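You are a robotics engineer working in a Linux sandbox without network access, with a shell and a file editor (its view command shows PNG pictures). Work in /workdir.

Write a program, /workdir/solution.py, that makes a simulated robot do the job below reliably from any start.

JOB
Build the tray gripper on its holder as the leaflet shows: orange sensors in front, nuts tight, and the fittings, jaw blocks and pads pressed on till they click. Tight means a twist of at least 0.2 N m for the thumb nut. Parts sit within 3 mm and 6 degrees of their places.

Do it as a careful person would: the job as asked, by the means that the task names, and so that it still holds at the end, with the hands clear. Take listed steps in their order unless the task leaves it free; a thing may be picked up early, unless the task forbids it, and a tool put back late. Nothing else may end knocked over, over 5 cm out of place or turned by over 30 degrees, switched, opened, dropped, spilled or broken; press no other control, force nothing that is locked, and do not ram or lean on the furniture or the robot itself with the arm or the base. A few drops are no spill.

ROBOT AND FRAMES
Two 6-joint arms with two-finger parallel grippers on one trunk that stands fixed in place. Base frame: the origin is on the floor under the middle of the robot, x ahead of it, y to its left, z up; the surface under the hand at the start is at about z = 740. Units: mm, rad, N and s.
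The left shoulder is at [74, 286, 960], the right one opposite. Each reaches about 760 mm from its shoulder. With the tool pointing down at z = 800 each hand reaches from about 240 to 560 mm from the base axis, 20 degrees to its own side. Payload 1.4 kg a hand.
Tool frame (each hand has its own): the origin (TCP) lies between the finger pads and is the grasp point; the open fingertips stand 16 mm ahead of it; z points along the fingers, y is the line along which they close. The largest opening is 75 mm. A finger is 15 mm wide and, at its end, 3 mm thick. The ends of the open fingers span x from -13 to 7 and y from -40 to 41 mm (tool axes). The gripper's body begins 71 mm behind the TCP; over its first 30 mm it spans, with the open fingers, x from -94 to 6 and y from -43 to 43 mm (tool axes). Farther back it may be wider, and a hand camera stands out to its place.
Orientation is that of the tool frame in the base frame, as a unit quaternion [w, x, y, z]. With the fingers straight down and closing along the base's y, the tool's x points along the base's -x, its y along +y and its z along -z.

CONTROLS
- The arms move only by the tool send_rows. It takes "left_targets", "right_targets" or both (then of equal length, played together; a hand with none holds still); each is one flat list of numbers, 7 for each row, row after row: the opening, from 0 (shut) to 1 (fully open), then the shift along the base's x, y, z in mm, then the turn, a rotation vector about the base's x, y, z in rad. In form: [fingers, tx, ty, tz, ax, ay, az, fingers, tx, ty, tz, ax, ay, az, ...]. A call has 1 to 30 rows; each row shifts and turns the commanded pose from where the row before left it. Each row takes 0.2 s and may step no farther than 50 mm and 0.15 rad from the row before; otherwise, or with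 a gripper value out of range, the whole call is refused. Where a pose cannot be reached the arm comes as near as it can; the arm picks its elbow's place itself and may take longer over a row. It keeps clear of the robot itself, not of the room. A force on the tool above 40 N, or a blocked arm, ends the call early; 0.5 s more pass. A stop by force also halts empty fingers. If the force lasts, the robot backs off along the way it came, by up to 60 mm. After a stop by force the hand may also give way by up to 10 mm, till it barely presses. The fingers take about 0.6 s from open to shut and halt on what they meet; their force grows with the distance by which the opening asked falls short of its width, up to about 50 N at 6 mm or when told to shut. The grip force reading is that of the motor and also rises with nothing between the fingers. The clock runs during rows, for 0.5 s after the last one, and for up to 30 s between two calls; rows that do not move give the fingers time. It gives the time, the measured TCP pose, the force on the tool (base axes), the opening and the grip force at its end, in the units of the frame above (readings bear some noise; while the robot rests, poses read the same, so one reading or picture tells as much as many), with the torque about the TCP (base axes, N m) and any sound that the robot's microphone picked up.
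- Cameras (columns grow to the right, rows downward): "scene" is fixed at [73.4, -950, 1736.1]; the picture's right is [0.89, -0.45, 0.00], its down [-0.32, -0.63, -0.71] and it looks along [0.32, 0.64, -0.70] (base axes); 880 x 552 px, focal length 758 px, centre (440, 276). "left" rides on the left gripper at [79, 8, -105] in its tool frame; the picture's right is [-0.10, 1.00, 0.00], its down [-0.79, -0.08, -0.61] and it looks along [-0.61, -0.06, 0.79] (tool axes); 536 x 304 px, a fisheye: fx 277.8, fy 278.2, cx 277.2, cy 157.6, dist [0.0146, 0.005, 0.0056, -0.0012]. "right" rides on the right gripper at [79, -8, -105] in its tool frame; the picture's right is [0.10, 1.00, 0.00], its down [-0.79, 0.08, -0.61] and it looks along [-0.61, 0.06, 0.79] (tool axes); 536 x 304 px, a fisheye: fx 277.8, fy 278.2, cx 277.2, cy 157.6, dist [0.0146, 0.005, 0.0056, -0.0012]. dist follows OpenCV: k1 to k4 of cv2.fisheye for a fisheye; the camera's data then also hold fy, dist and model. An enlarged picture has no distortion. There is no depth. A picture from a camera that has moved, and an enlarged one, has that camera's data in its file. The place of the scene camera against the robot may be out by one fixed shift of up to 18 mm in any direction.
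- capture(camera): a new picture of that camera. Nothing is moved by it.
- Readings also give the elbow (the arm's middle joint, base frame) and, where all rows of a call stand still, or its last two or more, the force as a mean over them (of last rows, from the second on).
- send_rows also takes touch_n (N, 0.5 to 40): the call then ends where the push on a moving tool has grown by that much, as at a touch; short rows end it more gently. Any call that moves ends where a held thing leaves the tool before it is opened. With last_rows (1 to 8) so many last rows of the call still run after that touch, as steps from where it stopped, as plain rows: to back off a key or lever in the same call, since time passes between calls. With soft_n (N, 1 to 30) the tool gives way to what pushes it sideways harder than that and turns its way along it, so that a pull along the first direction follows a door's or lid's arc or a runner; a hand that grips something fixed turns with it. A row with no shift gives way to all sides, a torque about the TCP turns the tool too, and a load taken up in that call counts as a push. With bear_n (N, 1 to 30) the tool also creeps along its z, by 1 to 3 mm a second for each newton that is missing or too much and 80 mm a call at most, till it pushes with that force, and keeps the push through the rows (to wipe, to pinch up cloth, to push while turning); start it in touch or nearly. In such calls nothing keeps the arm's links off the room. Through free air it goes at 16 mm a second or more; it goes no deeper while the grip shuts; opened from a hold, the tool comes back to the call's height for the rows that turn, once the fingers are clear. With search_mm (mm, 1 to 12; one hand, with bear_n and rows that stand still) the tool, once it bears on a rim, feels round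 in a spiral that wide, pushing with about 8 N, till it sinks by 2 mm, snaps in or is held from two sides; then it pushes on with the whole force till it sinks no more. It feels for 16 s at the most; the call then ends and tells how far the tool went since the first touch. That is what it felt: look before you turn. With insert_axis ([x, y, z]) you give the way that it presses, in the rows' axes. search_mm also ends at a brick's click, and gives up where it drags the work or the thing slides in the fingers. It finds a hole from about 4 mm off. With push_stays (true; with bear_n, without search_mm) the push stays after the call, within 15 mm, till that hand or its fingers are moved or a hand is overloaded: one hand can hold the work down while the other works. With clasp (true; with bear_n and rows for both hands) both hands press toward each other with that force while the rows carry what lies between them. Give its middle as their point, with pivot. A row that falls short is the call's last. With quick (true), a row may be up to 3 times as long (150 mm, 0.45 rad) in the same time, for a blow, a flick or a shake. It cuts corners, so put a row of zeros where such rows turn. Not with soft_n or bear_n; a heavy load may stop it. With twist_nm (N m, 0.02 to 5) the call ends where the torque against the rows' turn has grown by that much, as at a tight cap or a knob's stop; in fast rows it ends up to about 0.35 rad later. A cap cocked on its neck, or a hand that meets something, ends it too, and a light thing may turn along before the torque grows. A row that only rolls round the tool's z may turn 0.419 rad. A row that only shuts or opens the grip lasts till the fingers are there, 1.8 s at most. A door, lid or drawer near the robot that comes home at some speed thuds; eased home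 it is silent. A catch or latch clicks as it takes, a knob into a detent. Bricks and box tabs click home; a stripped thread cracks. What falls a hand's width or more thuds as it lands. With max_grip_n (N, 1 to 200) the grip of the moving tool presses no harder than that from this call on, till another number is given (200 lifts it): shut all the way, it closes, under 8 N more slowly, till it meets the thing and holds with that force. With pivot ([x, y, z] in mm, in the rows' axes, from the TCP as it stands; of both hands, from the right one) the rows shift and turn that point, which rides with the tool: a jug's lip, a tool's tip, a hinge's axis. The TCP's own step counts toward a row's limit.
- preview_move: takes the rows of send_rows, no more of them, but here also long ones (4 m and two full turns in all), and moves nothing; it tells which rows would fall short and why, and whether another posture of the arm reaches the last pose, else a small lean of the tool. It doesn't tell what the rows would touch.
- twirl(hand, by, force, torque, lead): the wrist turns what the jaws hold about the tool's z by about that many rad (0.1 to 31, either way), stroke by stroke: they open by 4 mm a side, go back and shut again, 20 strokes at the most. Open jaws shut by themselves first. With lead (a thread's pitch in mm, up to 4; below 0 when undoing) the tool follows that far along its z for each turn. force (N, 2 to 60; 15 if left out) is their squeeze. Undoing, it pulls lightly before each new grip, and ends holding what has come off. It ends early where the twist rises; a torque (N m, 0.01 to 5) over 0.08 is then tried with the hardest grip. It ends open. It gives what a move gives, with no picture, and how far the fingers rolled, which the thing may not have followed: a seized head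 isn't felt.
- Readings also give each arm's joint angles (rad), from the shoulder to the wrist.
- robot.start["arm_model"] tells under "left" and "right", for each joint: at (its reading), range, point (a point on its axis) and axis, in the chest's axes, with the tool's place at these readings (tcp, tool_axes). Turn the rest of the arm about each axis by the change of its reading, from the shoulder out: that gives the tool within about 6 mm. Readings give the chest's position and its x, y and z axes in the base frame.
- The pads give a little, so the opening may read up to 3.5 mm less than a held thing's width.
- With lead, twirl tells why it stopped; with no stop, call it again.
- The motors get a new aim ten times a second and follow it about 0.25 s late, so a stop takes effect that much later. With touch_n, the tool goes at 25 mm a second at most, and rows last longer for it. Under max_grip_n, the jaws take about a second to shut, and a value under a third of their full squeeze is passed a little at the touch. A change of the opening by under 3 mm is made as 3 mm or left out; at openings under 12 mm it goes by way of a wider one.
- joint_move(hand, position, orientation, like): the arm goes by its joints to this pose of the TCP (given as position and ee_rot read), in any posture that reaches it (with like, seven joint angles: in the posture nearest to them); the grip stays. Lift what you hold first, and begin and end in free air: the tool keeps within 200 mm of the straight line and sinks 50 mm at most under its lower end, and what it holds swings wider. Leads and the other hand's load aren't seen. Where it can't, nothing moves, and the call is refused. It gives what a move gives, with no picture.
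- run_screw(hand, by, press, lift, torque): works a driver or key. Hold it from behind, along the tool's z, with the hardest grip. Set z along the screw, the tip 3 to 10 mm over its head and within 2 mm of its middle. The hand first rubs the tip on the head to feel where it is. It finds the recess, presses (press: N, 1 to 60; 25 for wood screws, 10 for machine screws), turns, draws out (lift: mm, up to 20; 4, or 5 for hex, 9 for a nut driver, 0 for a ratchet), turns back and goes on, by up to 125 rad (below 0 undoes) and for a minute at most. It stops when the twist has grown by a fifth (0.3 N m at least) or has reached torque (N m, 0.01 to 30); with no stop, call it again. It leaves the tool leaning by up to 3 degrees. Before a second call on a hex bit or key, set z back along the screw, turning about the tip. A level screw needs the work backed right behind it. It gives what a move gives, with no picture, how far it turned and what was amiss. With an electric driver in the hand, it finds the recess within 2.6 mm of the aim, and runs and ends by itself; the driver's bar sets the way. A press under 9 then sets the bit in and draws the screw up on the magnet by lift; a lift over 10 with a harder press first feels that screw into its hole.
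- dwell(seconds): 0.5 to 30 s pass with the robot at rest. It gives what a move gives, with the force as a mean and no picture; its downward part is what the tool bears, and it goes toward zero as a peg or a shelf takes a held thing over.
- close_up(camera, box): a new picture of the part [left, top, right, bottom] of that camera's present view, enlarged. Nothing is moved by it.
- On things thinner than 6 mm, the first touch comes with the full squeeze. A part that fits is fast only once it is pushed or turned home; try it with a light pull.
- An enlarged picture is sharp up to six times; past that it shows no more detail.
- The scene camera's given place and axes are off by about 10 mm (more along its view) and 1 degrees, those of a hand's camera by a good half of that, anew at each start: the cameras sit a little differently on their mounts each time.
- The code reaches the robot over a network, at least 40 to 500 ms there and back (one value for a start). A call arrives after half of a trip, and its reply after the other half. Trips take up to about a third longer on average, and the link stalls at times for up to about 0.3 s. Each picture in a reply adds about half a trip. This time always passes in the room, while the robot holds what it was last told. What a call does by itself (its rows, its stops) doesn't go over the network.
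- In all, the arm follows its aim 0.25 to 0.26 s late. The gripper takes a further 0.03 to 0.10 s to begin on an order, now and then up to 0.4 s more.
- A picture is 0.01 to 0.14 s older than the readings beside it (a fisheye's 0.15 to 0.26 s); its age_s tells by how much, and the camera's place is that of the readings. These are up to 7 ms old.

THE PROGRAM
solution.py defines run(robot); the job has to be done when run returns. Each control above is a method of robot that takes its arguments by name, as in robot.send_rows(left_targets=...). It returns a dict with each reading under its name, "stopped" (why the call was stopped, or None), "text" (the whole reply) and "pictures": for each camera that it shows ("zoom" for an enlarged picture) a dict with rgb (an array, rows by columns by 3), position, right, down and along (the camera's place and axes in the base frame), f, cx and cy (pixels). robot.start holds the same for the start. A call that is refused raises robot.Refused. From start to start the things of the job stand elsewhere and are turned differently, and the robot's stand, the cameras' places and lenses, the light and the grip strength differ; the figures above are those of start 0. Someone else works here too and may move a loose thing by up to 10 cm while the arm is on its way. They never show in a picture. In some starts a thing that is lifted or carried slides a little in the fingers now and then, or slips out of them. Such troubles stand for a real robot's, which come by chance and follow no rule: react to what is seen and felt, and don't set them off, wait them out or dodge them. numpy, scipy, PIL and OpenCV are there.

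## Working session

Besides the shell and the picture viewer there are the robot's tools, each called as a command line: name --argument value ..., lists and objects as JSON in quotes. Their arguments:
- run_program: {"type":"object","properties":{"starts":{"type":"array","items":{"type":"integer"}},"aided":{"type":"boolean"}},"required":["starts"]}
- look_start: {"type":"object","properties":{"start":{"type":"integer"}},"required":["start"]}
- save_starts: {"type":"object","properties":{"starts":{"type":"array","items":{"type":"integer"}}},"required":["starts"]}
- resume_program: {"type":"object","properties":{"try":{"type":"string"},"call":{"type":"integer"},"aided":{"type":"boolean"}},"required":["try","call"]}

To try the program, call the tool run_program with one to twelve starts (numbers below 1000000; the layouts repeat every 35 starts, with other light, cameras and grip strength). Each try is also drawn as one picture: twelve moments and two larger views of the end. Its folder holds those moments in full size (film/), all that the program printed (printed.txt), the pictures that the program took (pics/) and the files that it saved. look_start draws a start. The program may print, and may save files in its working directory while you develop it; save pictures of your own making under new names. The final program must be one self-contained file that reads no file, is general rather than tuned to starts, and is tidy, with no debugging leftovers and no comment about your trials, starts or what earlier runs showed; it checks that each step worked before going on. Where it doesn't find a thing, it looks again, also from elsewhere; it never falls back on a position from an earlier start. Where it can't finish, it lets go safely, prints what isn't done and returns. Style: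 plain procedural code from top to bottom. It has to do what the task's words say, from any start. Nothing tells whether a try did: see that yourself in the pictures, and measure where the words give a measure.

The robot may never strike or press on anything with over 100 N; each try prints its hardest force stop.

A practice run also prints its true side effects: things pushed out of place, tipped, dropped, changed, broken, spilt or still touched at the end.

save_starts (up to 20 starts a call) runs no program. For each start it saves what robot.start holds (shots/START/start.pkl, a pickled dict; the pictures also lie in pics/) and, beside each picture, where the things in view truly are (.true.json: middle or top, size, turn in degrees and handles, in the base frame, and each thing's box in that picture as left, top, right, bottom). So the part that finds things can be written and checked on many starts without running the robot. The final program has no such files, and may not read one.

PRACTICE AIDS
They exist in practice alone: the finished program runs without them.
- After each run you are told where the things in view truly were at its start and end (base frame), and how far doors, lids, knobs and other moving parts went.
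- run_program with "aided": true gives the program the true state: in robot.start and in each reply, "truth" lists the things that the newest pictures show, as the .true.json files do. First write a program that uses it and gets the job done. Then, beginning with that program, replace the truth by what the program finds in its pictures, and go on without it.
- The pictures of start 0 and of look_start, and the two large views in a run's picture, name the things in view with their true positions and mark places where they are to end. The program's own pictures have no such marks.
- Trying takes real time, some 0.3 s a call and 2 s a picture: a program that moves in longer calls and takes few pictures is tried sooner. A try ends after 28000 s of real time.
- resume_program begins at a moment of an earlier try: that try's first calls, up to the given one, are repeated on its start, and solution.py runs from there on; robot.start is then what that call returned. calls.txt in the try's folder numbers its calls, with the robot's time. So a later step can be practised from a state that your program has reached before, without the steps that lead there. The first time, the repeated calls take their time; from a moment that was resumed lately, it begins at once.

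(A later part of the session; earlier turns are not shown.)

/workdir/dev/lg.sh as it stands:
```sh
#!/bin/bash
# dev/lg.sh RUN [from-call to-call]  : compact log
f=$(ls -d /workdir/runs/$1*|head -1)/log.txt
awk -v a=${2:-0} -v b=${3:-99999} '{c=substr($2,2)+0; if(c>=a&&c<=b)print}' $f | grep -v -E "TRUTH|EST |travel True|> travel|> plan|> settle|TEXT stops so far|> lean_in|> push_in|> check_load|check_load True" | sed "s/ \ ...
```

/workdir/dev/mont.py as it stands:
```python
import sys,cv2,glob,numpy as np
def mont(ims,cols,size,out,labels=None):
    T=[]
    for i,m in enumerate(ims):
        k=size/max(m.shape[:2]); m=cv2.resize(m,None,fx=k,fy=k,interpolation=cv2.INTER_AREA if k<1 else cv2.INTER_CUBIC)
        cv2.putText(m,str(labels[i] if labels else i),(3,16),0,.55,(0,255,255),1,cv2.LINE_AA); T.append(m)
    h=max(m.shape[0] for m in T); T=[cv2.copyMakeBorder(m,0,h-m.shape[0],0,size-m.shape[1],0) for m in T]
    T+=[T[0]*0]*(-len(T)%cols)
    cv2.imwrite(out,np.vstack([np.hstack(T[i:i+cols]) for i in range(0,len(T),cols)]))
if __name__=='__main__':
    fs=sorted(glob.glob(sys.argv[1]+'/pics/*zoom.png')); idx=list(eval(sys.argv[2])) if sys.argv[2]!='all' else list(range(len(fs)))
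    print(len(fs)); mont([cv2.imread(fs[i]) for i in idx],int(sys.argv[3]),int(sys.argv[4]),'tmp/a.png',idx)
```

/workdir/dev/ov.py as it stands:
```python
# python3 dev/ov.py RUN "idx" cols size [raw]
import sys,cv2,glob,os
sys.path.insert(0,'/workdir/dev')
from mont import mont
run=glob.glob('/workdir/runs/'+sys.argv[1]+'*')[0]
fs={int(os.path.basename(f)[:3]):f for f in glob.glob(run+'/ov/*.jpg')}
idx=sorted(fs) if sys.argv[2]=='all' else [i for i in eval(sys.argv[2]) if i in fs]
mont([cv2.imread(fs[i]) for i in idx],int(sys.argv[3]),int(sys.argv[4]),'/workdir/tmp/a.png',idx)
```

```bash
cd /workdir; W=150 dev/lg.sh 025_start14 84 150 | grep -v "fit \(rack\|holder\|stand\|block\|plate\|pin\|sensor\|fitting\|jaw\|pad\|buffer\|nut\|head\|adapter\)" | grep -v "travel\|PIC" | cut -c1-150 | head -90; sed -n '/^def go_and_see/,$p' src/70_motion.py
```

```text
c84 fit dowel n43 e0.86 c0.20 s0.8 r1 [0. 0.1 0.3] 0.2deg
c84 fit dowel wide n44 e0.89 c0.20 s0.1 r9 [0.2 -0.1 0.2] 0.8deg
c84 < look_at_seat True [0.1 0. 0.3] yaw30.0 tilt0.4
c84 < find_on_seat True [0.1 0. 0.3] yaw-0.0 tilt0.4
c84 < install True 
c84 > make_fast dowel dowel
c84 < make_fast True 
c84 < fit_part True 
c84 SNAP call 82
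c84 > fit_part dowel
c84 > next_leg dowel arr
c84 < next_leg tuple [473. 641. 744.] cost24.0 left w8.0 sl0 sk0,0 t18s0>t18s0 [369.6 -85.3 744. ] yaw-123.4 tilt90.0
c84 > take dowel leg
c85 r n16 o18 [-239.3 -334.9 173.9] -> t128.0 [292.1, -401.9, 1013.5] F [0.2, -0.1, 1.6] gap 17.6 0.1 
c86 l n1 o18 [0. 0. 0.] -> t129.3 [288.0, 393.9, 1008.9] F [0.4, 0.4, -0.6] gap 18.5 0.0 
c87 l n18 o18 [179.7 225.4 -209. ] -> t133.6 [465.2, 617.7, 802.1] F [-0.4, -1.1, 0.5] gap 18.5 0.0 
c88 fit dowel n63 e0.11 c0.05 s8.1 r13 [0.9 3.2 2.8] 1.0deg
c88 fit dowel wide n63 e0.14 c0.05 s6.2 r32 [-8.3 4.6 0.4] 4.6deg
c88 > forget dowel
c88 < forget None 
c88 > find_fallen pic dowel list
c88 < find_fallen False 
c88 < take False 
c88 > go_and_see arr list
c89 l n6 o75 [19.7 -107.8 48.5] -> t138.8 [488.2, 511.5, 846.8] F [0.8, -0.2, 0.0] gap 75.0 0.1 
c89 < go_and_see left 
c102 > find_fallen pic dowel list
c102 < find_fallen False 
c102 > go_and_see arr list
c103 l n11 o75 [-100.1 94.6 5.2] -> t152.8 [386.3, 605.7, 851.8] F [-0.1, 0.5, 0.3] gap 75.0 0.0 
c103 < go_and_see left 
c112 > find_fallen pic dowel list
c112 < find_fallen False 
c113 > find_fallen pic dowel list
c113 < find_fallen False 
c113 > go_and_see arr list
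c114 l n11 o75 [6.6 -168.5 -12.8] -> t168.7 [393.3, 438.2, 840.3] F [0.9, 0.2, -0.2] gap 75.0 0.0 
c114 < go_and_see left 
c120 > find_fallen pic dowel list
c120 < find_fallen False 
c121 > find_fallen pic dowel list
c121 < find_fallen False 
c121 > go_and_see arr list
c122 l n11 o75 [42.2 60.3 2.6] -> t184.4 [436.1, 498.2, 844.2] F [-1.1, -1.0, -0.2] gap 75.0 0.0 
c122 < go_and_see left 
c129 > find_fallen pic dowel list
c129 < find_fallen False 
c130 > find_fallen pic dowel list
c130 < find_fallen False 
c130 > go_and_see arr list
c131 l n7 o75 [56.8 -77.2 67.4] -> t198.7 [494.0, 422.7, 911.3] F [-1.9, -0.8, -1.8] gap 75.0 0.1 
c131 < go_and_see left 
c141 > find_fallen pic dowel list
c141 < find_fallen False 
c141 > go_and_see arr list
c142 l n12 o75 [-160.7 -308.5 -70.1] -> t215.9 [331.7, 113.6, 841.7] F [1.3, -0.8, 0.6] gap 75.0 0.0 
c142 < go_and_see left 
c144 > find_fallen pic dowel list
c144 < find_fallen False 
c145 > find_fallen pic dowel list
c145 < find_fallen False 
c146 > find_fallen pic dowel list
c146 < find_fallen False 
c146 > go_and_see arr list
c147 l n16 o75 [146.1 427.9 25.5] -> t234.3 [478.0, 540.7, 866.7] F [-0.8, 0.2, 0.3] gap 75.0 0.1 
c147 < go_and_see left 
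c149 > find_fallen pic dowel list
c149 < find_fallen False 
c150 > find_fallen pic dowel list
c150 < find_fallen False 
[590.81 -112.44 854.24]] right
[590.81 -112.44 854.24]] left True
[590.69 -112.77 854.25]] right
[590.69 -112.77 854.25]] left True
[496.56 -112.23 854.53]] right
[496.56 -112.23 854.53]] left True
[496.55 -112.31 854.5 ]] right
[496.55 -112.31 854.5 ]] left True
def go_and_see(points, been, but=()):
    """Takes the camera that can do it best to a new place from which these points show. Gives its arm, or None."""
    views, obstacles = [], bodies(but)
    for arm in (world[hand] for hand in HANDS if not world[hand]["holds"]):
        q = world["random"].uniform((-1.4, -.4, .6, 0, -.8, -1.6), (1.4, 1.3, 2.4, 1.4, .8, 1.6), (6000, 6))
        tools = skeleton(arm["name"], q)[0]
        eyes = tools @ arm["camera"]["base"]
        fine = (tools[:, 2, 3] > TABLE + 90) & (tools[:, 0, 3] > 240) & (eyes[:, 2, 2] < -.5)
        tools = tools[fine & np.all([length(eyes[:, :3, 3] - eye) > 110 for eye in been + [0 * Z]], axis=0)]
        tools = tools[np.argsort(-sight(arm, tools, points).mean(1) + .1 * length(tools[:, :3, 3] - points.mean(0)) / 300)[:60]]
        tools = tools[robot_clearance(arm["name"], tools, 75., bodies() + hazards(), 30) > 25][:14]
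        views += [(sight(arm, T, points, obstacles).mean() + .05 * (not arm["parked"]), arm, T) for T in tools]
    for _, arm, T in sorted(views, key=lambda view: -view[0])[:3]:
        if travel(arm, T, 75):
            been.append(pose(arm["camera"])[:3, 3])
            return arm
    return None


def lookout_points():
    """The points of TABLE_GRID, lifted out of the fixtures."""
    covered = np.any([distance_to(body, apply(inverse(T), TABLE_GRID)) < 2 for body, T in bodies()], axis=0)
    return TABLE_GRID + 24 * covered[:, None] * Z


def inspect(arm, pic):
    """Recognises the fixtures in a whole view, and loose parts in close-ups of the spots that are left."""
    observe_fingers(pic)
    if take_bearings(pic):
        forget_the_gone(pic)
    free = recognise(pic, [kind for kind in missing() if kind in FIXTURES])
    note_table(pic)
    eye = pose(arm["camera"])[:3, 3]
    world["unseen"] *= 1 - .8 * sight(arm, pose(arm), lookout_points(), bodies())
    for pixels, _ in blobs(pic, (free > 1) & (pic["colours"][0][..., GREEN] == 0))[:14]:
        distance = length(table_points(pic, pixels).mean(0) - eye)
        if not missing() or distance > 480 or (free[tuple(pixels.astype(int).T[::-1])] > 0).mean() < .4:
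            continue
        close = snap(arm, pixels, int(np.clip(18000 / distance, 45, 70)))
        take_bearings(close)
        recognise(close, missing())
        free = open_pixels(pic)


def inspect_for(arm, pic, thing):
    """Takes close-ups of the places in a whole view at which a fallen part may lie."""
    body, tried = SHAPES[thing["kind"]], []
    for fit in fallen_fits(pic, thing["kind"], []):
        place = apply(fit["T"], body["middle"])
        if len(tried) < 4 and all(length(place - other) > 30 for other in tried):
            tried.append(place)
            if find_fallen(look_at(arm, apply(fit["T"], body["corners"]), least=55), thing, [fit["T"]]):
                return


def viewpoints():
    """Tool frames, high over the table, from which the cameras see all of it."""
    rows = ((270, 990, 0), (400, 975, 12), (500, 955, 28))
    order = ((0, 170), (0, 420), (1, 420), (1, 170), (2, 170), (2, 420))
    return [(world[hand], shift((rows[i][0], side * y, rows[i][1])) @ about(Y, (180 - rows[i][2]) * DEG))
            for hand, side in (("right", -1), ("left", 1)) for i, y in order]


def survey():
    """Looks over the whole table for all things."""
    for arm, T in viewpoints():
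        if missing() and travel(arm, T, 75):
            inspect(arm, snap(arm))
    seek(FIXTURES, 20)
    seek(KINDS, 4)


def seek(kinds, views):
    """Looks where missing things are most likely to be, from ever new places and ever less strictly, until all of these kinds are found."""
    been = []
    for _ in range(views):
        lost = [t for t in world["things"] if t["kind"] in kinds and t["kind"] in missing() and not t["known"]]
        if not lost:
            return
        points = lookout_points()
        odds = sum(.05 if t["last"] is None else .004 + np.exp(-.5 * (length((points - t["last"])[:, :2]) / 75) ** 2) for t in lost)
        odds = odds * world["unseen"] * (within_table(points) > -1)
        if arm := go_and_see(world["random"].choice(points, 120, p=odds / odds.sum()), been):
            pic = snap(arm)
            inspect(arm, pic)
            for thing in lost:
                if not thing["known"] and thing["kind"] not in FIXTURES:
                    inspect_for(arm, pic, thing)
        world["lenience"] = min(world["lenience"] + .015, .1)
```

```bash
cd /workdir; W=190 dev/lg.sh 025_start19 296 346 | grep -v "fit \(rack\|holder\|stand\|block\|plate\|pin\|sensor\|fitting\|jaw\|pad\|buffer\|head\|adapter\)" | grep -v "travel\|PIC\|> look" | cut -c1-190 | head -80
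```

```text
c296 l n13 o39 [0.8 -24.8 1.6] -> t530.8 [518.6, 98.3, 886.3] F [0.4, -1.5, 0.0] gap 39.3 0.1 
c297 fit nut n103 e0.87 c1.00 s1.0 r17 [-0.1 -0.4 0.4] 0.4deg
c297 < look_at_seat True [0.4 0.1 6.3] yaw-37.0 tilt0.3
c298 l n5 o39 [14.6 10.5 -39.2] -> t532.8 [533.9, 108.8, 847.8] F [1.0, -1.3, 0.4] gap 39.3 0.1 
c299 l n2 o39 [-0.6 2.4 -1.2] -> t533.8 [533.9, 111.0, 846.6] F [-0.2, -0.3, -0.8] gap 39.3 0.2 
c300 l n16 o0 [-0.4 -0.2 -0.1] {'quick': True} -> t538.0 [533.5, 111.3, 847.1] F [-0.2, -0.3, 0.2] gap 39.6 0.0 
c301 l n16 o0 [-0.3 -1.5 -0.9] {'quick': True} -> t542.6 [531.3, 109.8, 844.6] F [1.7, -0.7, -0.2] gap 39.3 0.0 
c302 l n16 o0 [1.9 0.1 1.2] {'quick': True} -> t546.8 [533.7, 111.0, 846.8] F [2.2, -0.5, -0.4] gap 39.3 0.1 
c303 l n16 o0 [-0.5 -1.1 -1.4] {'quick': True} -> t551.0 [531.1, 110.5, 843.2] F [2.4, -1.9, 0.6] gap 38.9 0.0 
c304 l n16 o0 [2. -0.6 1.8] {'quick': True} -> t555.0 [535.4, 110.0, 846.6] F [0.6, 0.8, -0.4] gap 39.3 0.1 
c305 fit nut n99 e0.87 c0.95 s6.4 r26 [-1.1 0.1 -3.3] 15.1deg
c305 < look_at_seat True [0.4 0. 4.9] yaw-51.6 tilt0.2
c306 l n2 o39 [-8. 0.7 -6.3] -> t556.4 [528.5, 109.3, 839.3] F [-0.9, 0.7, 0.5] gap 39.3 0.0 
c307 l n2 o39 [-0.1 1.4 2.2] -> t557.4 [527.6, 110.8, 839.9] F [1.5, -0.5, -0.3] gap 39.3 0.1 
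c308 l n16 o0 [0.8 1. 1.2] {'quick': True} -> t561.6 [527.3, 111.4, 844.1] F [2.1, -1.2, 0.0] gap 38.6 0.2 
c309 l n16 o0 [1.3 -0.7 -3.2] {'quick': True} -> t565.8 [529.0, 111.3, 839.1] F [2.3, -0.2, 0.1] gap 39.3 0.0 
c310 l n16 o0 [-0.2 -0.6 1.6] {'quick': True} -> t570.0 [530.4, 109.1, 842.4] F [2.3, -1.1, 0.3] gap 39.3 0.2 
c311 l n16 o0 [-1.6 1.6 -2.1] {'quick': True} -> t574.2 [528.4, 111.4, 840.2] F [1.4, 0.0, 0.2] gap 39.3 0.0 
c312 l n16 o0 [0.5 -0.7 -0.1] {'quick': True} -> t578.4 [528.6, 110.3, 839.6] F [1.0, -0.4, 0.2] gap 39.3 0.1 
c313 fit nut n102 e0.87 c0.95 s4.2 r25 [-0.2 1.3 -3. ] 0.3deg
c313 < look_at_seat True [0.3 0. 3.6] yaw-51.4 tilt0.0
c314 l n2 o39 [-3. 2.7 -2.4] -> t579.9 [526.9, 113.1, 837.5] F [-2.1, 1.4, -0.2] gap 39.3 0.1 
c315 l n2 o39 [-1.4 1.2 -0.7] -> t580.8 [526.5, 113.5, 837.6] F [-0.4, -0.3, -0.3] gap 39.3 0.3 
c316 l n16 o0 [-0.9 1.2 -1. ] {'quick': True} -> t585.0 [521.8, 115.7, 836.6] F [1.7, -0.9, -0.4] gap 39.3 1.2 
c317 l n16 o0 [3.9 -2.2 -0.1] {'quick': True} -> t589.3 [526.7, 114.5, 834.7] F [2.5, -0.8, 0.0] gap 39.3 0.2 
c318 l n16 o0 [-0.9 -1. 1.5] {'quick': True} -> t593.5 [526.4, 111.6, 836.5] F [1.0, -0.1, -0.3] gap 39.3 0.0 
c319 l n16 o0 [-0.4 1.8 -0.5] {'quick': True} -> t597.7 [527.3, 114.3, 838.2] F [0.8, 0.0, 0.9] gap 39.3 0.1 
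c320 l n16 o0 [-1.2 -1. -2.4] {'quick': True} -> t601.2 [538.7, 109.1, 844.8] F [-2.6, 0.4, -0.9] gap 39.3 0.0 row 13: the force on the tool passed its limit at 40 N (the readings are from a
c321 l n1 o39 [0. 0. 0.] -> t602.0 [539.1, 109.2, 846.0] F [-3.0, -0.1, 0.3] gap 39.3 0.0 
c322 fit nut n105 e0.90 c1.00 s26.7 r23 [-1.4 -0.4 -2.3] 15.0deg
c322 fit nut wide n102 e0.62 c1.00 s3.1 r40 [-1.5 -0.2 -2.2] 1.3deg
c322 < look_at_seat True [-0.2 -0.4 0.9] yaw-36.4 tilt0.4
c323 l n22 o39 [-6.9 0. -5.4] -> t607.4 [531.0, 110.7, 839.2] F [0.4, 0.0, -0.3] gap 39.3 0.2 
c324 l n2 o39 [1. -0.2 1.7] -> t608.4 [531.6, 111.2, 839.5] F [0.3, 0.7, 0.3] gap 39.3 0.1 
c324 > twist_home left nut arr 0.94
c325 l n1 o0 [0. 0. 0.] -> t609.4 [533.2, 110.5, 840.5] F [-1.6, 0.7, 0.4] gap 23.1 56.2 
c326 l n19 o0 [-1.7 7.6 -0.5] {'twist_nm': 0.3} -> t613.8 [532.7, 116.9, 839.9] F [5.4, -2.5, 2.2] gap 23.1 55.5 
c327 l n1 o39 [0. 0. 0.] -> t614.8 [531.5, 116.8, 838.7] F [0.8, -1.1, -0.4] gap 39.3 0.1 
c328 l n11 o39 [0.5 -5.3 1.6] {'quick': True} -> t617.6 [531.4, 113.2, 842.4] F [0.2, 0.4, -0.2] gap 39.3 0.1 
c329 l n1 o0 [0. 0. 0.] -> t618.6 [533.2, 112.0, 841.5] F [0.9, 0.3, -0.9] gap 23.1 56.1 
c330 l n19 o0 [-2.1 6.1 -2.1] {'twist_nm': 0.3} -> t623.0 [532.0, 116.2, 840.0] F [5.7, -1.7, 3.7] gap 23.1 55.6 
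c331 l n1 o39 [0. 0. 0.] -> t624.4 [530.2, 117.2, 839.3] F [-1.0, 0.2, 0.2] gap 38.9 0.1 
c332 l n11 o39 [2.1 -5.7 0.8] {'quick': True} -> t627.3 [529.9, 113.0, 840.2] F [2.2, -1.3, 0.6] gap 38.9 0.0 
c333 l n1 o0 [0. 0. 0.] -> t628.3 [532.9, 111.2, 839.4] F [0.1, 0.4, -0.1] gap 23.1 55.9 
c334 l n19 o0 [-1.6 6.8 -0.2] {'twist_nm': 0.3} -> t633.1 [532.4, 116.5, 838.3] F [4.4, -2.7, 1.5] gap 23.1 56.1 
c335 l n1 o39 [0. 0. 0.] -> t634.1 [528.9, 118.5, 838.5] F [0.1, -0.6, -0.7] gap 39.3 0.0 
c336 l n11 o39 [3.3 -6.5 1.4] {'quick': True} -> t636.9 [533.8, 113.3, 842.6] F [-1.9, 1.6, 0.5] gap 39.3 0.0 
c337 l n1 o0 [0. 0. 0.] -> t637.9 [534.4, 111.9, 841.2] F [0.0, 1.1, -0.5] gap 23.1 55.7 
c338 l n19 o0 [-3. 6.2 -2.2] {'twist_nm': 0.3} -> t639.3 [533.6, 112.0, 840.5] F [4.0, -2.6, -1.0] gap 22.8 56.0 row 3: the torque grew by the amount asked [reset] 
c339 l n1 o39 [0. 0. 0.] -> t640.2 [534.1, 111.6, 840.2] F [-0.1, -0.2, -0.2] gap 38.9 0.0 
c340 l n3 o39 [-2. 0. -0.4] {'quick': True} -> t641.5 [534.2, 112.1, 843.8] F [0.2, 0.3, 0.3] gap 38.9 0.1 
c341 l n1 o0 [0. 0. 0.] -> t642.4 [534.4, 111.9, 842.7] F [0.7, 0.3, 0.4] gap 24.4 56.4 
c342 l n19 o0 [-3.2 6.4 -3.9] {'twist_nm': 0.4} -> t643.9 [535.3, 113.4, 840.2] F [-1.5, 2.4, -0.1] gap 22.8 56.2 row 5: the torque grew by the amount asked [reset] 
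c343 l n1 o39 [0. 0. 0.] -> t644.9 [536.1, 112.8, 841.0] F [2.3, -1.0, 0.6] gap 38.9 0.1 
c344 l n3 o39 [-4. -1.2 -1.2] {'quick': True} -> t646.0 [533.8, 110.9, 843.2] F [0.5, -0.3, -0.2] gap 38.9 0.0 
c344 < twist_home True 
c345 fit nut n94 e0.93 c1.00 s1.9 r26 [0.1 0.7 -2.2] 4.5deg
c345 < look_at_seat True [-0.2 -0.4 0.1] yaw-40.7 tilt0.3
c346 l n5 o39 [-13.4 -12.2 37.7] -> t648.1 [519.9, 98.1, 877.7] F [0.1, -0.3, -0.7] gap 38.9 0.1 
c346 < tighten True 
c346 < make_fast True 
c346 < fit_part True 
c346 SNAP call 346
c346 > fit_part nut
c346 > next_leg nut arr
c346 < next_leg tuple [450. 176. 748.] cost2.7 left w25.1 sl0 sk0,0 t18s0>t18s0 final
c346 > take nut leg
```

```bash
cd /workdir; W=200 dev/lg.sh 025_start1 626 660 | grep -v "fit \(rack\|holder\|stand\|block\|sensor\|fitting\|pad\|buffer\|head\|adapter\|nut\)" | grep -v "travel\|PIC\|> " | cut -c1-200 | head -90
```

```text
c626 fit jaw n113 e0.82 c1.00 s0.6 r1 [0.1 -0.2 -0.2] 0.1deg
c626 fit pin n19 e0.95 c0.67 s0.8 r2 [-0.3 -0.2 0. ] 0.5deg
c626 < bring [0. 0. 0.] yaw-45.0 tilt0.0 
c628 fit jaw n52 e0.96 c0.80 s22.2 r4 [-1. 1.2 0.1] 0.6deg
c628 fit jaw wobble n46 e0.96 c0.90 s1.2 r32 [-1.3 1.2 -0. ] 0.7deg
c628 fit plate n15 e1.00 c1.00 s0.1 r4 [-0. -0.2 0.4] 0.4deg
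c628 fit pin n60 e0.82 c0.97 s0.4 r3 [-0.2 0.1 0.2] 0.5deg
c628 fit pin wide n60 e0.88 c0.97 s0.9 r19 [-0.7 0.1 0.6] 2.6deg
c628 fit pin wide n60 e0.87 c0.97 s0.5 r27 [-0.8 0.1 0.7] 3.0deg
c628 < check_load False 
c628 < aim True 
c632 < lean_in 18.38 [-1.8 3.3 18.4] yaw-44.4 tilt0.7
c632 < find_mouth True 
c633 < push_in 8.4 [-1. 2.5 8.4] yaw-44.4 tilt0.3
c635 < lean_in 5.4 [-2. 3. 5.4] yaw-44.1 tilt0.5
c636 < push_in 5.52 [-1. 2.6 5.5] yaw-44.1 tilt0.4
c638 < lean_in 4.8 [-1.5 3.1 4.8] yaw-43.2 tilt0.4
c639 < push_in 4.07 [-1.2 2. 4.1] yaw-43.5 tilt0.3
c640 fit jaw n32 e0.12 c0.56 s0.6 r3 [0.1 0.1 -0.3] 0.2deg
c640 fit plate n27 e0.93 c1.00 s4.0 r4 [0.3 -0.7 -0.4] 0.4deg
c640 fit pin n33 e0.70 c0.82 s1.2 r2 [-0. 0.1 -0.1] 0.9deg
c640 fit pin wide n35 e0.89 c0.82 s0.6 r18 [0.9 -0.1 -1. ] 0.4deg
c640 < check_load False 
c641 TEXT the right tool went since the first touch: [-0.1, 6.2, -0.6]
c642 < push_in -0.1 [4.2 -3.3 -0.1] yaw-42.0 tilt10.4
c642 < slide_in False 
c643 TEXT heard: pop
c645 fit jaw n50 e0.80 c0.91 s5.8 r9 [0.8 -0.5 -0.3] 0.9deg
c645 fit jaw wobble n48 e0.83 c0.90 s6.1 r32 [1.3 0. -0.9] 1.3deg
c645 fit pin n66 e0.77 c0.94 s3.9 r2 [-1.8 -0.1 1.6] 0.9deg
c645 fit pin wide n66 e0.80 c0.94 s1.6 r18 [-2. -0.1 1.8] 5.3deg
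c645 fit pin wide n66 e0.80 c0.94 s1.0 r26 [-2. -0.1 1.8] 5.3deg
c646 fit jaw n114 e0.66 c1.00 s13.1 r1 [0.6 0.1 0.6] 0.2deg
c646 fit pin n26 e0.88 c0.50 s1.3 r2 [-0.6 0.1 0.9] 0.2deg
c646 < check_load False 
c646 < bring [0. 0. 0.] yaw-45.0 tilt0.0 
c649 fit jaw n59 e0.98 c1.00 s7.8 r5 [0.6 0.1 -0. ] 0.9deg
c649 fit plate n13 e0.69 c1.00 s0.1 r3 [-0.4 0.5 -0.2] 0.1deg
c649 fit pin n66 e0.83 c0.94 s1.4 r3 [-0.9 -0. 0.8] 0.5deg
c649 fit pin wide n67 e0.84 c0.97 s1.0 r19 [-1.1 -0. 1. ] 4.8deg
c649 fit pin wide n66 e0.82 c0.97 s0.7 r27 [-1.1 -0. 1. ] 4.8deg
c649 < check_load False 
c649 < aim True 
c652 < lean_in 18.5 [-0.5 0.9 18.5] yaw-44.7 tilt0.5
c652 < find_mouth True 
c653 < push_in 2.34 [-0.4 0.9 2.3] yaw-45.2 tilt0.3
c655 < lean_in 0.14 [-2.2 1. 0.1] yaw-44.7 tilt0.5
c656 < push_in -0.78 [-0.8 1. -0.8] yaw-44.4 tilt0.4
c656 < slide_in True 
c659 fit jaw n81 e0.89 c1.00 s17.4 r2 [0.4 0.5 0.7] 0.4deg
c659 fit pin n47 e0.91 c1.00 s4.8 r4 [0.8 -0.7 -0.8] 2.5deg
c660 fit jaw n113 e0.58 c1.00 s7.5 r1 [-0.1 0.1 0.6] 0.1deg
c660 fit jaw n48 e0.54 c1.00 s1.5 r1 [0.2 -0.1 -0.3] 0.1deg
c660 < look_at_seat True [0. 0. 0.8] yaw-45.0 tilt0.8
c660 < find_on_seat True [0. 0. 0.8] yaw0.0 tilt0.8
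c660 < install True 
c660 < make_fast True 
c660 < fit_part True 
c660 SNAP call 658
c660 < next_leg tuple [487. -226. 764.] cost8.9 left w14 sl0 sk0,0 t53s30>t60s45 final
```

```bash
cd /workdir; grep -c "TEXT heard: .*pop" runs/*/log.txt | grep -v ":0"; grep -h "TEXT heard" runs/*/log.txt | sed 's/.*TEXT//' | sort | uniq -c | sort -rn | head; grep -c "snap, snap" runs/*/log.txt | grep -v ":0"; W=230 dev/lg.sh 025_start1 640 644 | grep -v fit | cut -c1-260; grep -n "clicks\|thuds" src/70_motion.py
```

```text
runs/025_start1/log.txt:1
    114  heard: snap
      8  heard: thud
      6  heard: snap | stops so far: 2, the hardest at 40 N
      6  heard: snap | stops so far: 1, the hardest at 48 N
      4  heard: snap | stops so far: 1, the hardest at 45 N
      3  heard: snap | stops so far: 2, the hardest at 48 N
      3  heard: snap | stops so far: 1, the hardest at 43 N
      3  heard: snap | stops so far: 1, the hardest at 40 N
      2  heard: snap, snap
      1  heard: thud, thud, thud
runs/020_start9/log.txt:2
runs/025_start1/log.txt:2
c640 PIC 225 r zoom f980
c640 < check_load False 
c641 r n2 o0 [0. 0. 0.] {'bear_n': 9, 'search_mm': 8, 'insert_axis': [0.0, 1.0, -0.0]} -> t1258.1 [473.1, 5.1, 854.3] F [13.9, -3.2, -9.4] gap 12.7 50.8 {'the right tool went since the first touch': [-0.1, 6.2, -0.6]}
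c641 TEXT the right tool went since the first touch: [-0.1, 6.2, -0.6]
c642 r n3 o0 [0. 7.2 -0. ] {'touch_n': 6} -> t1259.5 [475.5, 1.6, 851.7] F [1.6, -0.7, 0.6] gap 12.7 51.3 row 3: TOUCH 
c642 < push_in -0.1 [4.2 -3.3 -0.1] yaw-42.0 tilt10.4
c642 < slide_in False 
c643 r n6 o0 [-0.1 -39.1 -0.3] -> t1261.5 [473.3, -33.7, 852.9] F [1.0, 0.6, -0.9] gap 12.7 51.0 {'heard': 'pop'}
c643 TEXT heard: pop
c643 > bring right pin
c644 r n5 o0 [4. -19. -0.9] -> t1263.4 [477.1, -53.4, 851.4] F [-0.1, -0.5, 0.3] gap 12.7 51.3 
10:    world["clicks"] += "snap" in heard or "click" in heard
11:    world["thuds"] += "thud" in heard
```

```bash
cd /workdir; grep -B6 -A2 "TEXT heard: snap, snap" runs/020_start9/log.txt | grep -v " fit " | cut -c1-250; grep -n "fit_part [a-z]" runs/020_start9/log.txt | grep ">" | awk '{print $2,$3,$NF}' | tr '\n' ';'; echo; grep -B3 -A1 "TEXT heard: snap, snap" runs/025_start1/log.txt | cut -c1-250; sed -n 1,150p src/70_motion.py
```

```text
2180.6 c751    > lean_in right pad 15
2186.3 c752     send_ r n5 o0 [-10.6  -5.1 -15.4]  -> t1409.2 [426.0, 77.8, 959.5] F [1.0, 1.9, 10.6] T [0.02, -0.05, 0.01] gap 15.0 55.1  
2189.6 c753     send_ r n4 o0 [10.1  5.3 12.4]  -> t1410.8 [425.9, 76.9, 961.6] F [-0.9, -1.5, 0.4] T [0.03, -0.04, -0.03] gap 15.0 54.7  
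2189.6 c753    < lean_in 0.7 [ 1.5 -3.2  0.7] yaw-0.3 tilt1.9
2189.6 c753    > lean_in right pad 21
2194.1 c754     send_ r n6 o0 [-14.5  -6.7 -20.7]  -> t1412.8 [425.3, 78.8, 956.0] F [-0.5, 1.1, 15.4] T [-0.01, -0.28, 0.0] gap 15.0 55.1  {'heard': 'snap, snap'}
2194.1 c754        TEXT heard: snap, snap
2198.0 c755     send_ r n5 o0 [13.9  8.6 15.1]  -> t1414.6 [426.2, 79.6, 958.9] F [-0.1, 1.4, 5.6] T [-0.04, -0.07, -0.08] gap 15.0 54.3  
2198.0 c755    < lean_in -2.42 [ 2.4 -0.7 -2.4] yaw-0.2 tilt1.1
88.0 c36 dowel;138.8 c59 dowel;175.6 c80 adapter;240.1 c108 head;373.1 c152 nut;567.6 c214 nut;762.6 c272 fitting;826.2 c300 fitting;892.3 c329 jaw;c368 > jaw;c414 > buffer;c438 > buffer;c484 > sensor;c526 > sensor;c548 > plate;c587 > plate;c608 > pin;c636 > pin;c663 > pad;c722 > pad;
2434.4 c710    < lean_in 1.38 [2.5 3.1 1.4] yaw0.1 tilt1.1
2434.4 c710    > lean_in right pad 21
2441.5 c711     send_ r n6 o0 [-19.   -7.7 -24.1]  -> t1390.8 [479.7, 28.0, 947.9] F [-1.2, -0.8, 15.0] T [-0.08, -0.04, 0.01] gap 15.1 51.0  {'heard': 'snap, snap'}
2441.5 c711        TEXT heard: snap, snap
2447.4 c712     send_ r n5 o0 [15.3  8.  17.5]  -> t1392.6 [481.3, 27.1, 950.9] F [-2.8, -1.8, 5.2] T [-0.08, 0.04, -0.01] gap 15.1 51.2  
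# ---------------------------------------------------------------------------------- moving

def tool_reading(reply, hand):
    w, x, y, z = reply[hand + "_ee_rot"]
    return frame(Rotation.from_quat([x, y, z, w]).as_matrix(), reply[hand + "_position"])


def listen(reply):
    heard = str(reply.get("heard", ""))
    world["clicks"] += "snap" in heard or "click" in heard
    world["thuds"] += "thud" in heard


def note(reply):
    """Takes over the readings of a reply."""
    for hand in HANDS:
        arm = world[hand]
        arm.update(read=tool_reading(reply, hand), gap=reply[hand + "_finger_gap"], force=np.array(reply[hand + "_force"]))
        if arm["holds"] and arm["gap"] < max(arm["width"] - 5, 1):
            forget(arm["holds"])
            arm["holds"] = None
    listen(reply)


def send(arm, frames=(), rest=1, shut=(), start=None, **options):
    """Sends the tool through frames, given as it would read them, with the fingers shut in those rows.
    Its aim is taken to be at start, or else where it is. Gives the last reply."""
    hand, before = arm["name"], arm["read"]
    frames = np.array([before if start is None else start, *frames])
    steps = [np.r_[b[:3, 3] - a[:3, 3], turn_vector(b[:3, :3] @ a[:3, :3].T)] for a, b in zip(frames, frames[1:])]
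    rows = []
    for i, step in enumerate(steps + [np.zeros(6)] * rest):
        parts = int(max(length(step[:3]) / 49, length(step[3:]) / .148) / (3 if options.get("quick") else 1)) + 1
        rows += [[arm["opening"] * (i not in shut), *map(float, step / parts)]] * parts
    for i in range(0, len(rows), 30):
        reply = world["robot"].send_rows(**{hand + "_targets": sum(rows[i:i + 30], [])}, **options)
        note(reply)
        if reply["stopped"]:
            break
    free = len(frames) > 1 and start is None and not reply["stopped"]
    q = joints_for(hand, frames if free else np.array([before, arm["read"]]), as_read=True)[0]
    for change in np.diff(q, axis=0):
        arm["lag"] = np.clip(arm["lag"] + change / .0016, -1, 1)
    shake(arm, np.abs(q[-1] - q[0]).max(), .02)
    return reply


def set_jaws(arm, gap):
    arm["opening"] = float(gap) / 75
    return send(arm)


def glide(arm, goal, pace=14., **options):
    """Moves the tool straight to a frame, by that many mm a row."""
    start, end = arm["read"], reading_for(arm, goal)
    count = int(max(length(end[:3, 3] - start[:3, 3]) / pace, angle_between(start, end) / .08)) + 1
    return send(arm, between(start, end, count), **options)


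def miss(arm, goal, point=16 * Z):
    """How far a point of the tool is from where it would be with the tool at goal, and the angle between the two."""
    T = pose(arm)
    return length(apply(T, point) - apply(goal, point)), angle_between(T, goal)


def creep(arm, goal, within, point=16 * Z):
    """Glides to a frame, and corrects once more if the joints' friction leaves the tool off it."""
    for _ in range(2):
        distance, angle = miss(arm, goal, point)
        if distance < within and angle < within * DEG:
            break
        share = 1 - .25 * (distance < 2)
        if glide(arm, pose(arm) @ twist(share * untwist(inverse(pose(arm)) @ goal)))["stopped"]:
            break


def push(arm, way, force, pace=3.):
    """Moves the tool by up to way, until it meets that force. Tells whether it did."""
    start, count = arm["read"], int(length(way) / pace) + 1
    if send(arm, shift(np.outer(np.arange(1, count + 1) / count, way)) @ start, 0, touch_n=force)["stopped"]:
        return True
    beyond = start[:3, 3] + way - arm["read"][:3, 3]
    if length(beyond) > 2.5:
        send(arm, shift(np.outer([-.5, -1], beyond)) @ arm["read"], 0)
    return False


def lean(arm, force, point, ahead=0., wiggle=0.):
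    """Goes a few mm ahead, presses with a point of the tool, wiggles sideways by so many mm, and eases off again.
    Each joint's aim is set off by just what it gives under that force, so nothing is twisted or pushed aside."""
    hand, as_read = arm["name"], arm["read"] @ inverse(pose(arm))
    force = as_read[:3, :3] @ force
    there = shift(ahead * unit(force)) @ arm["read"]
    q = joints_for(hand, there, as_read=True)[0]
    _, points, axes = skeleton(hand, q, as_read=True)
    give = np.cross(axes, apply(as_read, point) - points) @ force / STIFFNESS
    give = np.clip(q + give, np.minimum(q, LOWEST), np.maximum(q, HIGHEST)) - q
    count = int(max(length(force) / 6 + 1, np.abs(give).sum() / .1)) + 1
    aims = [*between(arm["read"], there, 2)] if ahead else []
    aims += [*skeleton(hand, q + np.outer(np.arange(1, count + 1) / count, give), as_read=True)[0]]
    if wiggle:
        circle = turn(np.outer(np.arange(9) * 2 * np.pi / 5, unit(force))) @ unit(np.cross(force, X))
        aims += [*(shift(wiggle * np.r_[.5, .7, .8, .9, 1, 1, 1, 1, 0][:, None] * circle) @ aims[-1])]
    if not send(arm, aims, start=arm["read"])["stopped"]:
        send(arm, between(aims[-1], arm["read"], count), 0, start=aims[-1])


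def follow(arm, path):
    """Goes along true joint values, more slowly round their corners and with a load. Tells whether it got through;
    where the arm is held back, its aim is taken back too."""
    hand, q, pace = arm["name"], [path[0]], 22 if arm["holds"] else 44
    for a, b in zip(path, path[1:]):
        T = skeleton(hand, np.linspace(a, b, 41))[0]
        turns = angle_between(T[1:], T[:-1])
        way = np.r_[0, np.cumsum(np.maximum(length(np.diff(T[:, :3, 3], axis=0)) / pace, turns / .13))]
        spent = np.r_[0, np.cumsum(np.diff(way) / np.minimum(.4 + .6 * np.minimum(way[1:], way[-1] - way[:-1]), 1))]
        q += list(np.linspace(a, b, 41)[0] + np.outer(
            np.interp(np.linspace(0, spent[-1], int(spent[-1]) + 2)[1:], spent, np.linspace(0, 1, 41)), b - a))
    biases = np.linspace(bias_of(arm), bias_of(arm, reading_for(arm, skeleton(hand, path[-1])[0])), len(q))
    aims = skeleton(hand, np.array(q) - biases, as_read=True)[0][1:]
    reply = send(arm, aims, rest=2)
    short, at_limit = length(aims[-1][:3, 3] - arm["read"][:3, 3]), joints_for(hand, arm["read"], as_read=True)[1] < .04
    if not reply["stopped"] and (short > (6 if at_limit else 12) or "leant on" in reply["text"]):
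        send(arm, [arm["read"]], start=aims[-1])
        return False
    return not reply["stopped"]


def travel(arm, goal, gap=None):
    """Takes the tool to a frame on a free way, with the other arm parked. Opens empty fingers to gap on the way."""
    other = other_arm(arm)
    if not other["parked"] and goal is not None:
        travel(other, None)
    arm["parked"] = goal is None
    goal = skeleton(arm["name"], PARKED[arm["name"]])[0] if goal is None else goal
    load = arm["holds"]
    if gap is not None and gap < arm["gap"] - 20:
        set_jaws(arm, gap)
    elif gap is not None:
        arm["opening"] = float(gap) / 75
    for _ in range(2):
        path = find_path(arm, goal, max(arm["gap"], gap or 0))
        if path is None or arm["holds"] is not load:
            return False
        if follow(arm, path) and miss(arm, goal)[0] < 6:
            return arm["holds"] is load
    return False


# ---------------------------------------------------------------------------------- looking
```

```bash
cd /workdir; grep -n "TEXT heard\|> fit_part" runs/020_start9/log.txt | cut -c1-90 | sed -n 1,60p | awk '{$1="";print}' | tr '\n' ';' | cut -c1-1500; echo; python3 dev/sm.py 020_start9/ | grep "^jaw\|^pin\|^pad\|^plate" | cut -c1-330
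```

```text
 88.0 c36 > fit_part dowel; 138.8 c59 > fit_part dowel; 175.6 c80 > fit_part adapter; 240.1 c108 > fit_part head; 373.1 c152 > fit_part nut; 567.6 c214 > fit_part nut; 762.6 c272 > fit_part fitting; 816.8 c296 TEXT heard: snap; 826.2 c300 > fit_part fitting; 885.0 c325 TEXT heard: snap; 892.3 c329 > fit_part jaw; 997.4 c364 TEXT heard: snap; c368 > fit_part jaw; c410 TEXT heard: snap; c414 > fit_part buffer; c438 > fit_part buffer; c484 > fit_part sensor; c526 > fit_part sensor; c548 > fit_part plate; c587 > fit_part plate; c608 > fit_part pin; c636 > fit_part pin; c663 > fit_part pad; c719 TEXT heard: snap; c722 > fit_part pad; c754 TEXT heard: snap, snap;

jaw c329 p91: [l t18s0>t18s0] L6.06 L6.16 L2.12 p1.19 L0.39 <snap> L0.17 @[-0.2 2.2 1.1] y-0.7 t0.3  115s
jaw c368 p98: [l t36s0>t-54s0 LAY] [l t-27s0>t63s0] L4.43 p1.54 L1.02 L1.0 <snap> L-0.9 @[0.1 0. 0.1] y-0.0 t0.8  120s
plate c548 p137: [r t18s2>t18s0] L18.1 L19.2 L19.2 L19.1 L16.2 p-0.8 @[-0. -0.1 0. ] y0.4 t1.3  130s
plate c587 p144: [r t36s1>t35s0] L16.5 p-0.6 @[-0. 0. -0.2] y-0.1 t0.8  56s
pin c608 p151: [r t-9s0>t-18s15] !check_load(c619) L18.2 p7.63 L6.03 p6.48 FEEL p-0.8 GO_AND_SEE @[-0.4 -0.7 1.8] y-0.0 t2.2  87s
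pin c636 p159: [r t-1s0>t45s45] !check_load(c647) !check_load(c649) L21.0 p9.47 L7.35 p7.6 <pop> FEEL <T : pop> p0.83 @[0.4 -1.1 -1.9] y0.1 t7.4  122s
pad c663 p166: [r t18s0>t18s2] L11.1 L10.9 L10.3 L11.4 L10.5 L10.3 L10.3 L11.0 !find_mouth(c713) p11.3 L10.7 p11.3 FEEL <snap> p-0.3 @[0.2 -0.3 0.7] y0.0 t0.6  261s
pad c722 p173: [r t36s0>t36s1 sl0.5 sk-15] L10.5 L9.92 L1.23 p1.11 L0.7 <snap, snap> L-2.4 @[0.1 0.4 0.2] y-0.2 t1.1  108s
```

```bash
cd /workdir; W=140 dev/lg.sh 025_start7 451 456 | grep -v "travel" | cut -c1-140; W=140 dev/lg.sh 025_start7 494 520 | grep -v "travel\|> " | cut -c1-140 | head -70; sed -n '/^# -* looking/,/^def go_and_see/p' src/70_motion.py
```

```text
c451 l n6 o0 [-11.4 5.8 -11.6] -> t796.3 [427.8, 77.6, 852.8] F [-2.7, 2.4, 14.1] gap 23.9 54.1 {'heard': 'snap'}
c451 TEXT heard: snap
c452 l n5 o0 [9.6 -5.6 7.9] -> t798.1 [429.3, 78.1, 854.7] F [-0.9, 1.0, 5.4] gap 23.9 53.8 
c452 < lean_in -0.84 [-0. 0.4 -0.8] yaw-0.2 tilt0.3
c453 l n1 o34 [0. 0. 0.] -> t799.7 [429.5, 77.9, 855.1] F [0.6, -1.2, 1.6] gap 33.8 0.1 
c454 l n5 o34 [-13.1 0.5 39.8] -> t801.5 [415.5, 76.9, 889.4] F [0.9, -0.5, -0.3] gap 33.8 0.1 
c454 > find_on_seat left jaw jaw [0. 0. 0.] yaw0.0 tilt0.0
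c454 > look_at_seat left jaw jaw 3 0.5
c455 PIC 155 l zoom f711
c455 fit holder n21 e0.67 c0.81 s0.5 r5 [-0.3 0.1 -0.3] 0.0deg
c455 fit holder wobble n21 e0.86 c0.81 s0.8 r23 [0.6 -0.1 -1.9] 0.3deg
c455 fit head n42 e0.86 c0.88 s16.3 r5 [-0.7 -3. 0.4] 0.5deg
c455 fit head wobble n42 e0.83 c0.88 s1.1 r21 [-0.6 -3. 0.2] 0.6deg
c455 fit adapter n14 e1.00 c0.83 s0.3 r2 [0.3 -0. -0.1] 0.2deg
c455 fit fitting n59 e0.75 c1.00 s48.2 r2 [2. 1.1 -2.4] 0.7deg
c455 fit nut n94 e0.22 c0.91 s5.0 r2 [0.4 0.4 -1. ] 0.3deg
c455 fit jaw n136 e0.77 c1.00 s45.2 r6 [0.8 2.4 -0.7] 0.1deg
c455 fit jaw wide n136 e0.78 c1.00 s9.2 r23 [0.7 2.5 -0.6] 0.4deg
c456 PIC 156 r zoom f1038
c456 fit holder n96 e0.57 c0.75 s0.4 r1 [0.1 0. 0. ] 0.0deg
c456 fit holder wobble n97 e0.59 c0.68 s0.4 r23 [0.1 -0.2 0.1] 0.1deg
c456 fit head n60 e0.98 c1.00 s0.6 r1 [0.1 -0.1 -0.1] 0.0deg
c456 fit jaw n118 e0.90 c1.00 s0.5 r1 [0.1 -0. -0. ] 0.1deg
c456 fit adapter n40 e0.97 c0.85 s0.7 r1 [0.1 -0. -0. ] 0.0deg
c456 fit fitting n58 e0.81 c0.92 s0.5 r0 [0.1 -0. -0.1] 0.2deg
c456 fit fitting n57 e0.89 c0.96 s1.2 r1 [0.2 -0.1 -0.1] 0.2deg
c456 fit jaw n168 e0.98 c1.00 s2.6 r2 [0.4 -0.3 0.1] 0.7deg
c456 < look_at_seat True [0.9 2.2 -0.5] yaw-0.4 tilt0.2
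c456 < find_on_seat True [0.9 2.2 -0.5] yaw-0.4 tilt0.2
c456 < install True 
c456 > make_fast jaw jaw
c456 < make_fast True 
c456 < fit_part True 
c456 SNAP call 454
c456 > fit_part buffer
c456 > next_leg buffer arr
c456 < next_leg tuple [580. -109. 757.] cost3.0 right w16 sl0 sk0,0 t18s0>t18s0 final
c456 > take buffer leg
c495 PIC 171 r zoom f992
c495 fit jaw n57 e0.93 c1.00 s0.6 r5 [-0.1 -0.3 0.3] 0.1deg
c495 fit buffer n47 e0.85 c1.00 s0.1 r2 [0.1 0. -0.1] 0.1deg
c496 PIC 172 l zoom f1341
c496 fit head n39 e0.74 c1.00 s2.4 r1 [0.1 0.1 -0. ] 0.2deg
c496 fit head wobble n37 e0.76 c1.00 s0.5 r25 [0.6 -0.3 -0.3] 0.1deg
c496 fit jaw n31 e0.87 c1.00 s0.2 r1 [0.1 0.1 0. ] 0.1deg
c496 fit jaw n158 e0.61 c1.00 s31.0 r1 [-1.3 -0.6 1.1] 0.6deg
c496 fit fitting n60 e0.82 c0.92 s1.7 r1 [0.2 0.1 0. ] 0.1deg
c496 fit fitting n36 e0.67 c0.90 s0.3 r1 [0. 0. -0.1] 0.1deg
c496 fit buffer n59 e0.69 c0.89 s0.7 r1 [0.1 -0.3 0.1] 0.2deg
c496 fit buffer n36 e0.75 c1.00 s0.2 r2 [0.1 0. 0.1] 0.1deg
c496 < aim True 
c500 < lean_in 13.87 [0.9 0.1 13.9] yaw29.9 tilt0.4
c502 PIC 173 r zoom f989
c502 fit jaw n59 e0.97 c1.00 s2.0 r4 [0.4 -0.4 0. ] 0.1deg
c502 fit buffer n47 e0.87 c1.00 s0.2 r2 [0.1 0. -0.2] 0.1deg
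c503 PIC 174 l zoom f1351
c503 fit head n32 e0.81 c1.00 s1.1 r1 [0. 0.1 -0.1] 0.1deg
c503 fit head wobble n23 e0.70 c0.50 s0.1 r25 [0.1 0.1 -0. ] 0.0deg
c503 fit jaw n30 e0.87 c1.00 s0.1 r1 [-0. -0. -0.1] 0.0deg
c503 fit jaw n148 e0.57 c1.00 s35.1 r1 [-1.3 -0.9 1. ] 0.5deg
c503 fit fitting n60 e0.88 c0.96 s1.2 r1 [0.2 0. -0.1] 0.2deg
c503 fit fitting n34 e0.68 c0.89 s0.6 r1 [0.1 0. -0.1] 0.2deg
c503 fit buffer n59 e0.63 c0.86 s0.6 r1 [-0. -0.2 -0.1] 0.3deg
c503 fit buffer n36 e0.67 c1.00 s1.1 r2 [-0.4 -0.2 0.2] 0.4deg
c503 < aim True 
c507 < lean_in 13.69 [1.8 -1.6 13.7] yaw29.6 tilt1.1
c509 PIC 175 r zoom f992
c509 fit jaw n56 e0.96 c1.00 s2.1 r6 [0.1 -0.7 -0.1] 0.1deg
c509 fit buffer n47 e0.81 c1.00 s0.3 r2 [0.2 0.1 -0. ] 0.2deg
c509 fit buffer wide n47 e0.81 c1.00 s0.1 r20 [0.3 0.2 -0.1] 0.2deg
c509 fit buffer wide n47 e0.81 c1.00 s0.1 r67 [0.3 0.2 -0.1] 0.2deg
c510 PIC 176 l zoom f1349
c510 fit head n34 e0.74 c1.00 s1.3 r1 [0.1 0. -0. ] 0.1deg
c510 fit head wobble n36 e0.67 c1.00 s0.2 r25 [0.2 0.2 -0.1] 0.2deg
c510 fit jaw n30 e0.83 c1.00 s0.0 r1 [-0. -0. -0.] 0.0deg
c510 fit jaw n148 e0.49 c1.00 s33.9 r1 [-1.1 -1.1 1. ] 0.1deg
c510 fit fitting n60 e0.90 c0.96 s0.7 r1 [0.2 0. -0. ] 0.2deg
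c510 fit fitting n30 e0.67 c0.93 s0.2 r1 [0. 0. -0.] 0.1deg
c510 fit buffer n59 e0.73 c0.92 s0.7 r1 [0.1 -0.4 -0.1] 0.4deg
c510 fit buffer n35 e0.60 c1.00 s0.2 r2 [0. 0. 0.1] 0.0deg
c510 < aim True 
c514 < lean_in 13.74 [0.2 2.4 13.7] yaw30.2 tilt0.2
c516 PIC 177 r zoom f990
c516 fit jaw n57 e0.93 c1.00 s0.5 r5 [-0.2 0.2 0.1] 0.1deg
c516 fit buffer n47 e0.85 c1.00 s0.7 r2 [0.2 0. -0.2] 0.2deg
c517 PIC 178 l zoom f1349
c517 fit head n34 e0.85 c1.00 s1.2 r1 [0. 0.1 -0.1] 0.1deg
c517 fit jaw n30 e0.87 c1.00 s0.1 r1 [-0. -0. -0.] 0.0deg
c517 fit jaw n147 e0.52 c1.00 s21.7 r1 [-0.6 -0.8 1. ] 0.2deg
c517 fit fitting n60 e0.87 c0.92 s0.7 r1 [0.1 0. -0. ] 0.2deg
c517 fit fitting n30 e0.70 c1.00 s0.2 r1 [0. 0. -0.] 0.1deg
c517 fit buffer n59 e0.71 c0.92 s0.5 r1 [0.1 -0.3 -0.1] 0.0deg
c517 fit buffer n36 e0.61 c1.00 s0.5 r2 [-0.2 -0.1 0.2] 0.1deg
c517 < aim True 
# ---------------------------------------------------------------------------------- looking

def snap(arm, pixels=None, least=45):
    """A picture of an arm's camera: the whole view, or a close-up that takes in these pixels of it."""
    robot, hand = world["robot"], arm["name"]
    world["pictures"] += 1
    if pixels is None:
        reply = robot.capture(camera=hand)
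    else:
        size = arm["lens"]["size"]
        low, high = np.clip(pixels.min(0), 0, size), np.clip(pixels.max(0), 0, size)
        half = int(np.clip((high - low).max() / 2 + 8, least, size[1] / 2))
        centre = np.clip((low + high) / 2, half, size - half).astype(int)
        reply = robot.close_up(camera=hand, box=np.r_[centre - half, centre + half].tolist())
    listen(reply)
    return read_picture(arm, reply["pictures"][hand if pixels is None else "zoom"])


def look_at(arm, points, but=(), least=70):
    """A close-up of points in the base frame, with the bearings that it gives taken in."""
    pic = snap(arm, project(arm["lens"], apply(inverse(pose(arm["camera"])), points)), least)
    observe_fingers(pic)
    take_bearings(pic, but)
    return pic


def corners_of(thing):
    return apply(pose(thing), SHAPES[thing["kind"]]["corners"])


def missing():
    """The kinds of which some thing's place is not known, those that are easily told first. A fixture comes with its parts."""
    kinds = [kind for kind in KINDS if any(t["kind"] == kind and not t["known"] for t in world["things"])]
    return [kind for kind in kinds if not any(part == kind for fixture in kinds for part, _ in KIT.get(fixture, ()))]


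def sight(arm, T, points, obstacles=None):
    """How well, from 0 to 1, an arm's camera sees points with the tool at the frames T. With obstacles, for one frame."""
    camera = T @ arm["camera"]["base"]
    seen = apply(inverse(camera), points)
    pixels = project(arm["lens"], seen)
    well = inside(arm["lens"], pixels, 25) * (pixels[..., 1] < arm["lens"]["centre"][1] + 20) * np.clip(1.7 - length(seen) / 300, 0, 1)
    return well if obstacles is None else well * ~hidden(camera[:3, 3], points, obstacles + [(hand_shape(75), T)])


def go_and_see(points, been, but=()):
```

```bash
cd /workdir; grep -A14 "> find_on_seat left jaw\|> find_on_seat right jaw" runs/025_start14/log.txt | tail -15 | cut -c1-130; python3 dev/ov.py 025_start7 "[155,156,173]" 3 620
```

```text
1833.9 c559    > find_on_seat left jaw jaw [0. 0. 0.] yaw0.0 tilt0.0
1833.9 c559     > look_at_seat left jaw jaw 3 0.5
1835.5 c560      PIC 231 l zoom f881
1835.6 c560         fit holder  n12 e0.83 c1.00 s0.0 r7 [ 0.1 -0.1  0.1] 0.0deg
1835.6 c560         fit holder wobble n12 e0.75 c1.00 s0.0 r31 [ 0.4 -0.   0.3] 0.1deg
1835.6 c560         fit head  n27 e0.96 c1.00 s6.7 r7 [-0.3 -2.1  0.5] 0.3deg
1835.6 c560         fit adapter  n16 e0.38 c0.25 s0.3 r2 [-0.2 -0.1 -0. ] 0.0deg
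1835.7 c560         fit nut  n93 e0.88 c0.95 s31.5 r2 [ 0.6  1.4 -0.3] 0.4deg
1835.7 c560         fit jaw  n136 e0.80 c1.00 s24.8 r8 [0.2 1.7 0.3] 0.6deg
1835.8 c560         fit jaw wide n136 e0.87 c1.00 s4.7 r34 [0.6 1.7 0.1] 0.6deg
1837.8 c561      PIC 232 r zoom f1297
1837.9 c561         fit holder  n79 e0.68 c0.93 s0.2 r1 [-0.  0. -0.] 0.1deg
1837.9 c561         fit holder wobble n79 e0.70 c0.93 s0.1 r24 [ 0.   0.  -0.1] 0.1deg
1837.9 c561         fit head  n44 e0.93 c1.00 s0.5 r1 [-0.1 -0.1  0.1] 0.1deg
1838.0 c561         fit jaw  n81 e0.73 c1.00 s0.4 r1 [ 0.2  0.  -0. ] 0.3deg
```

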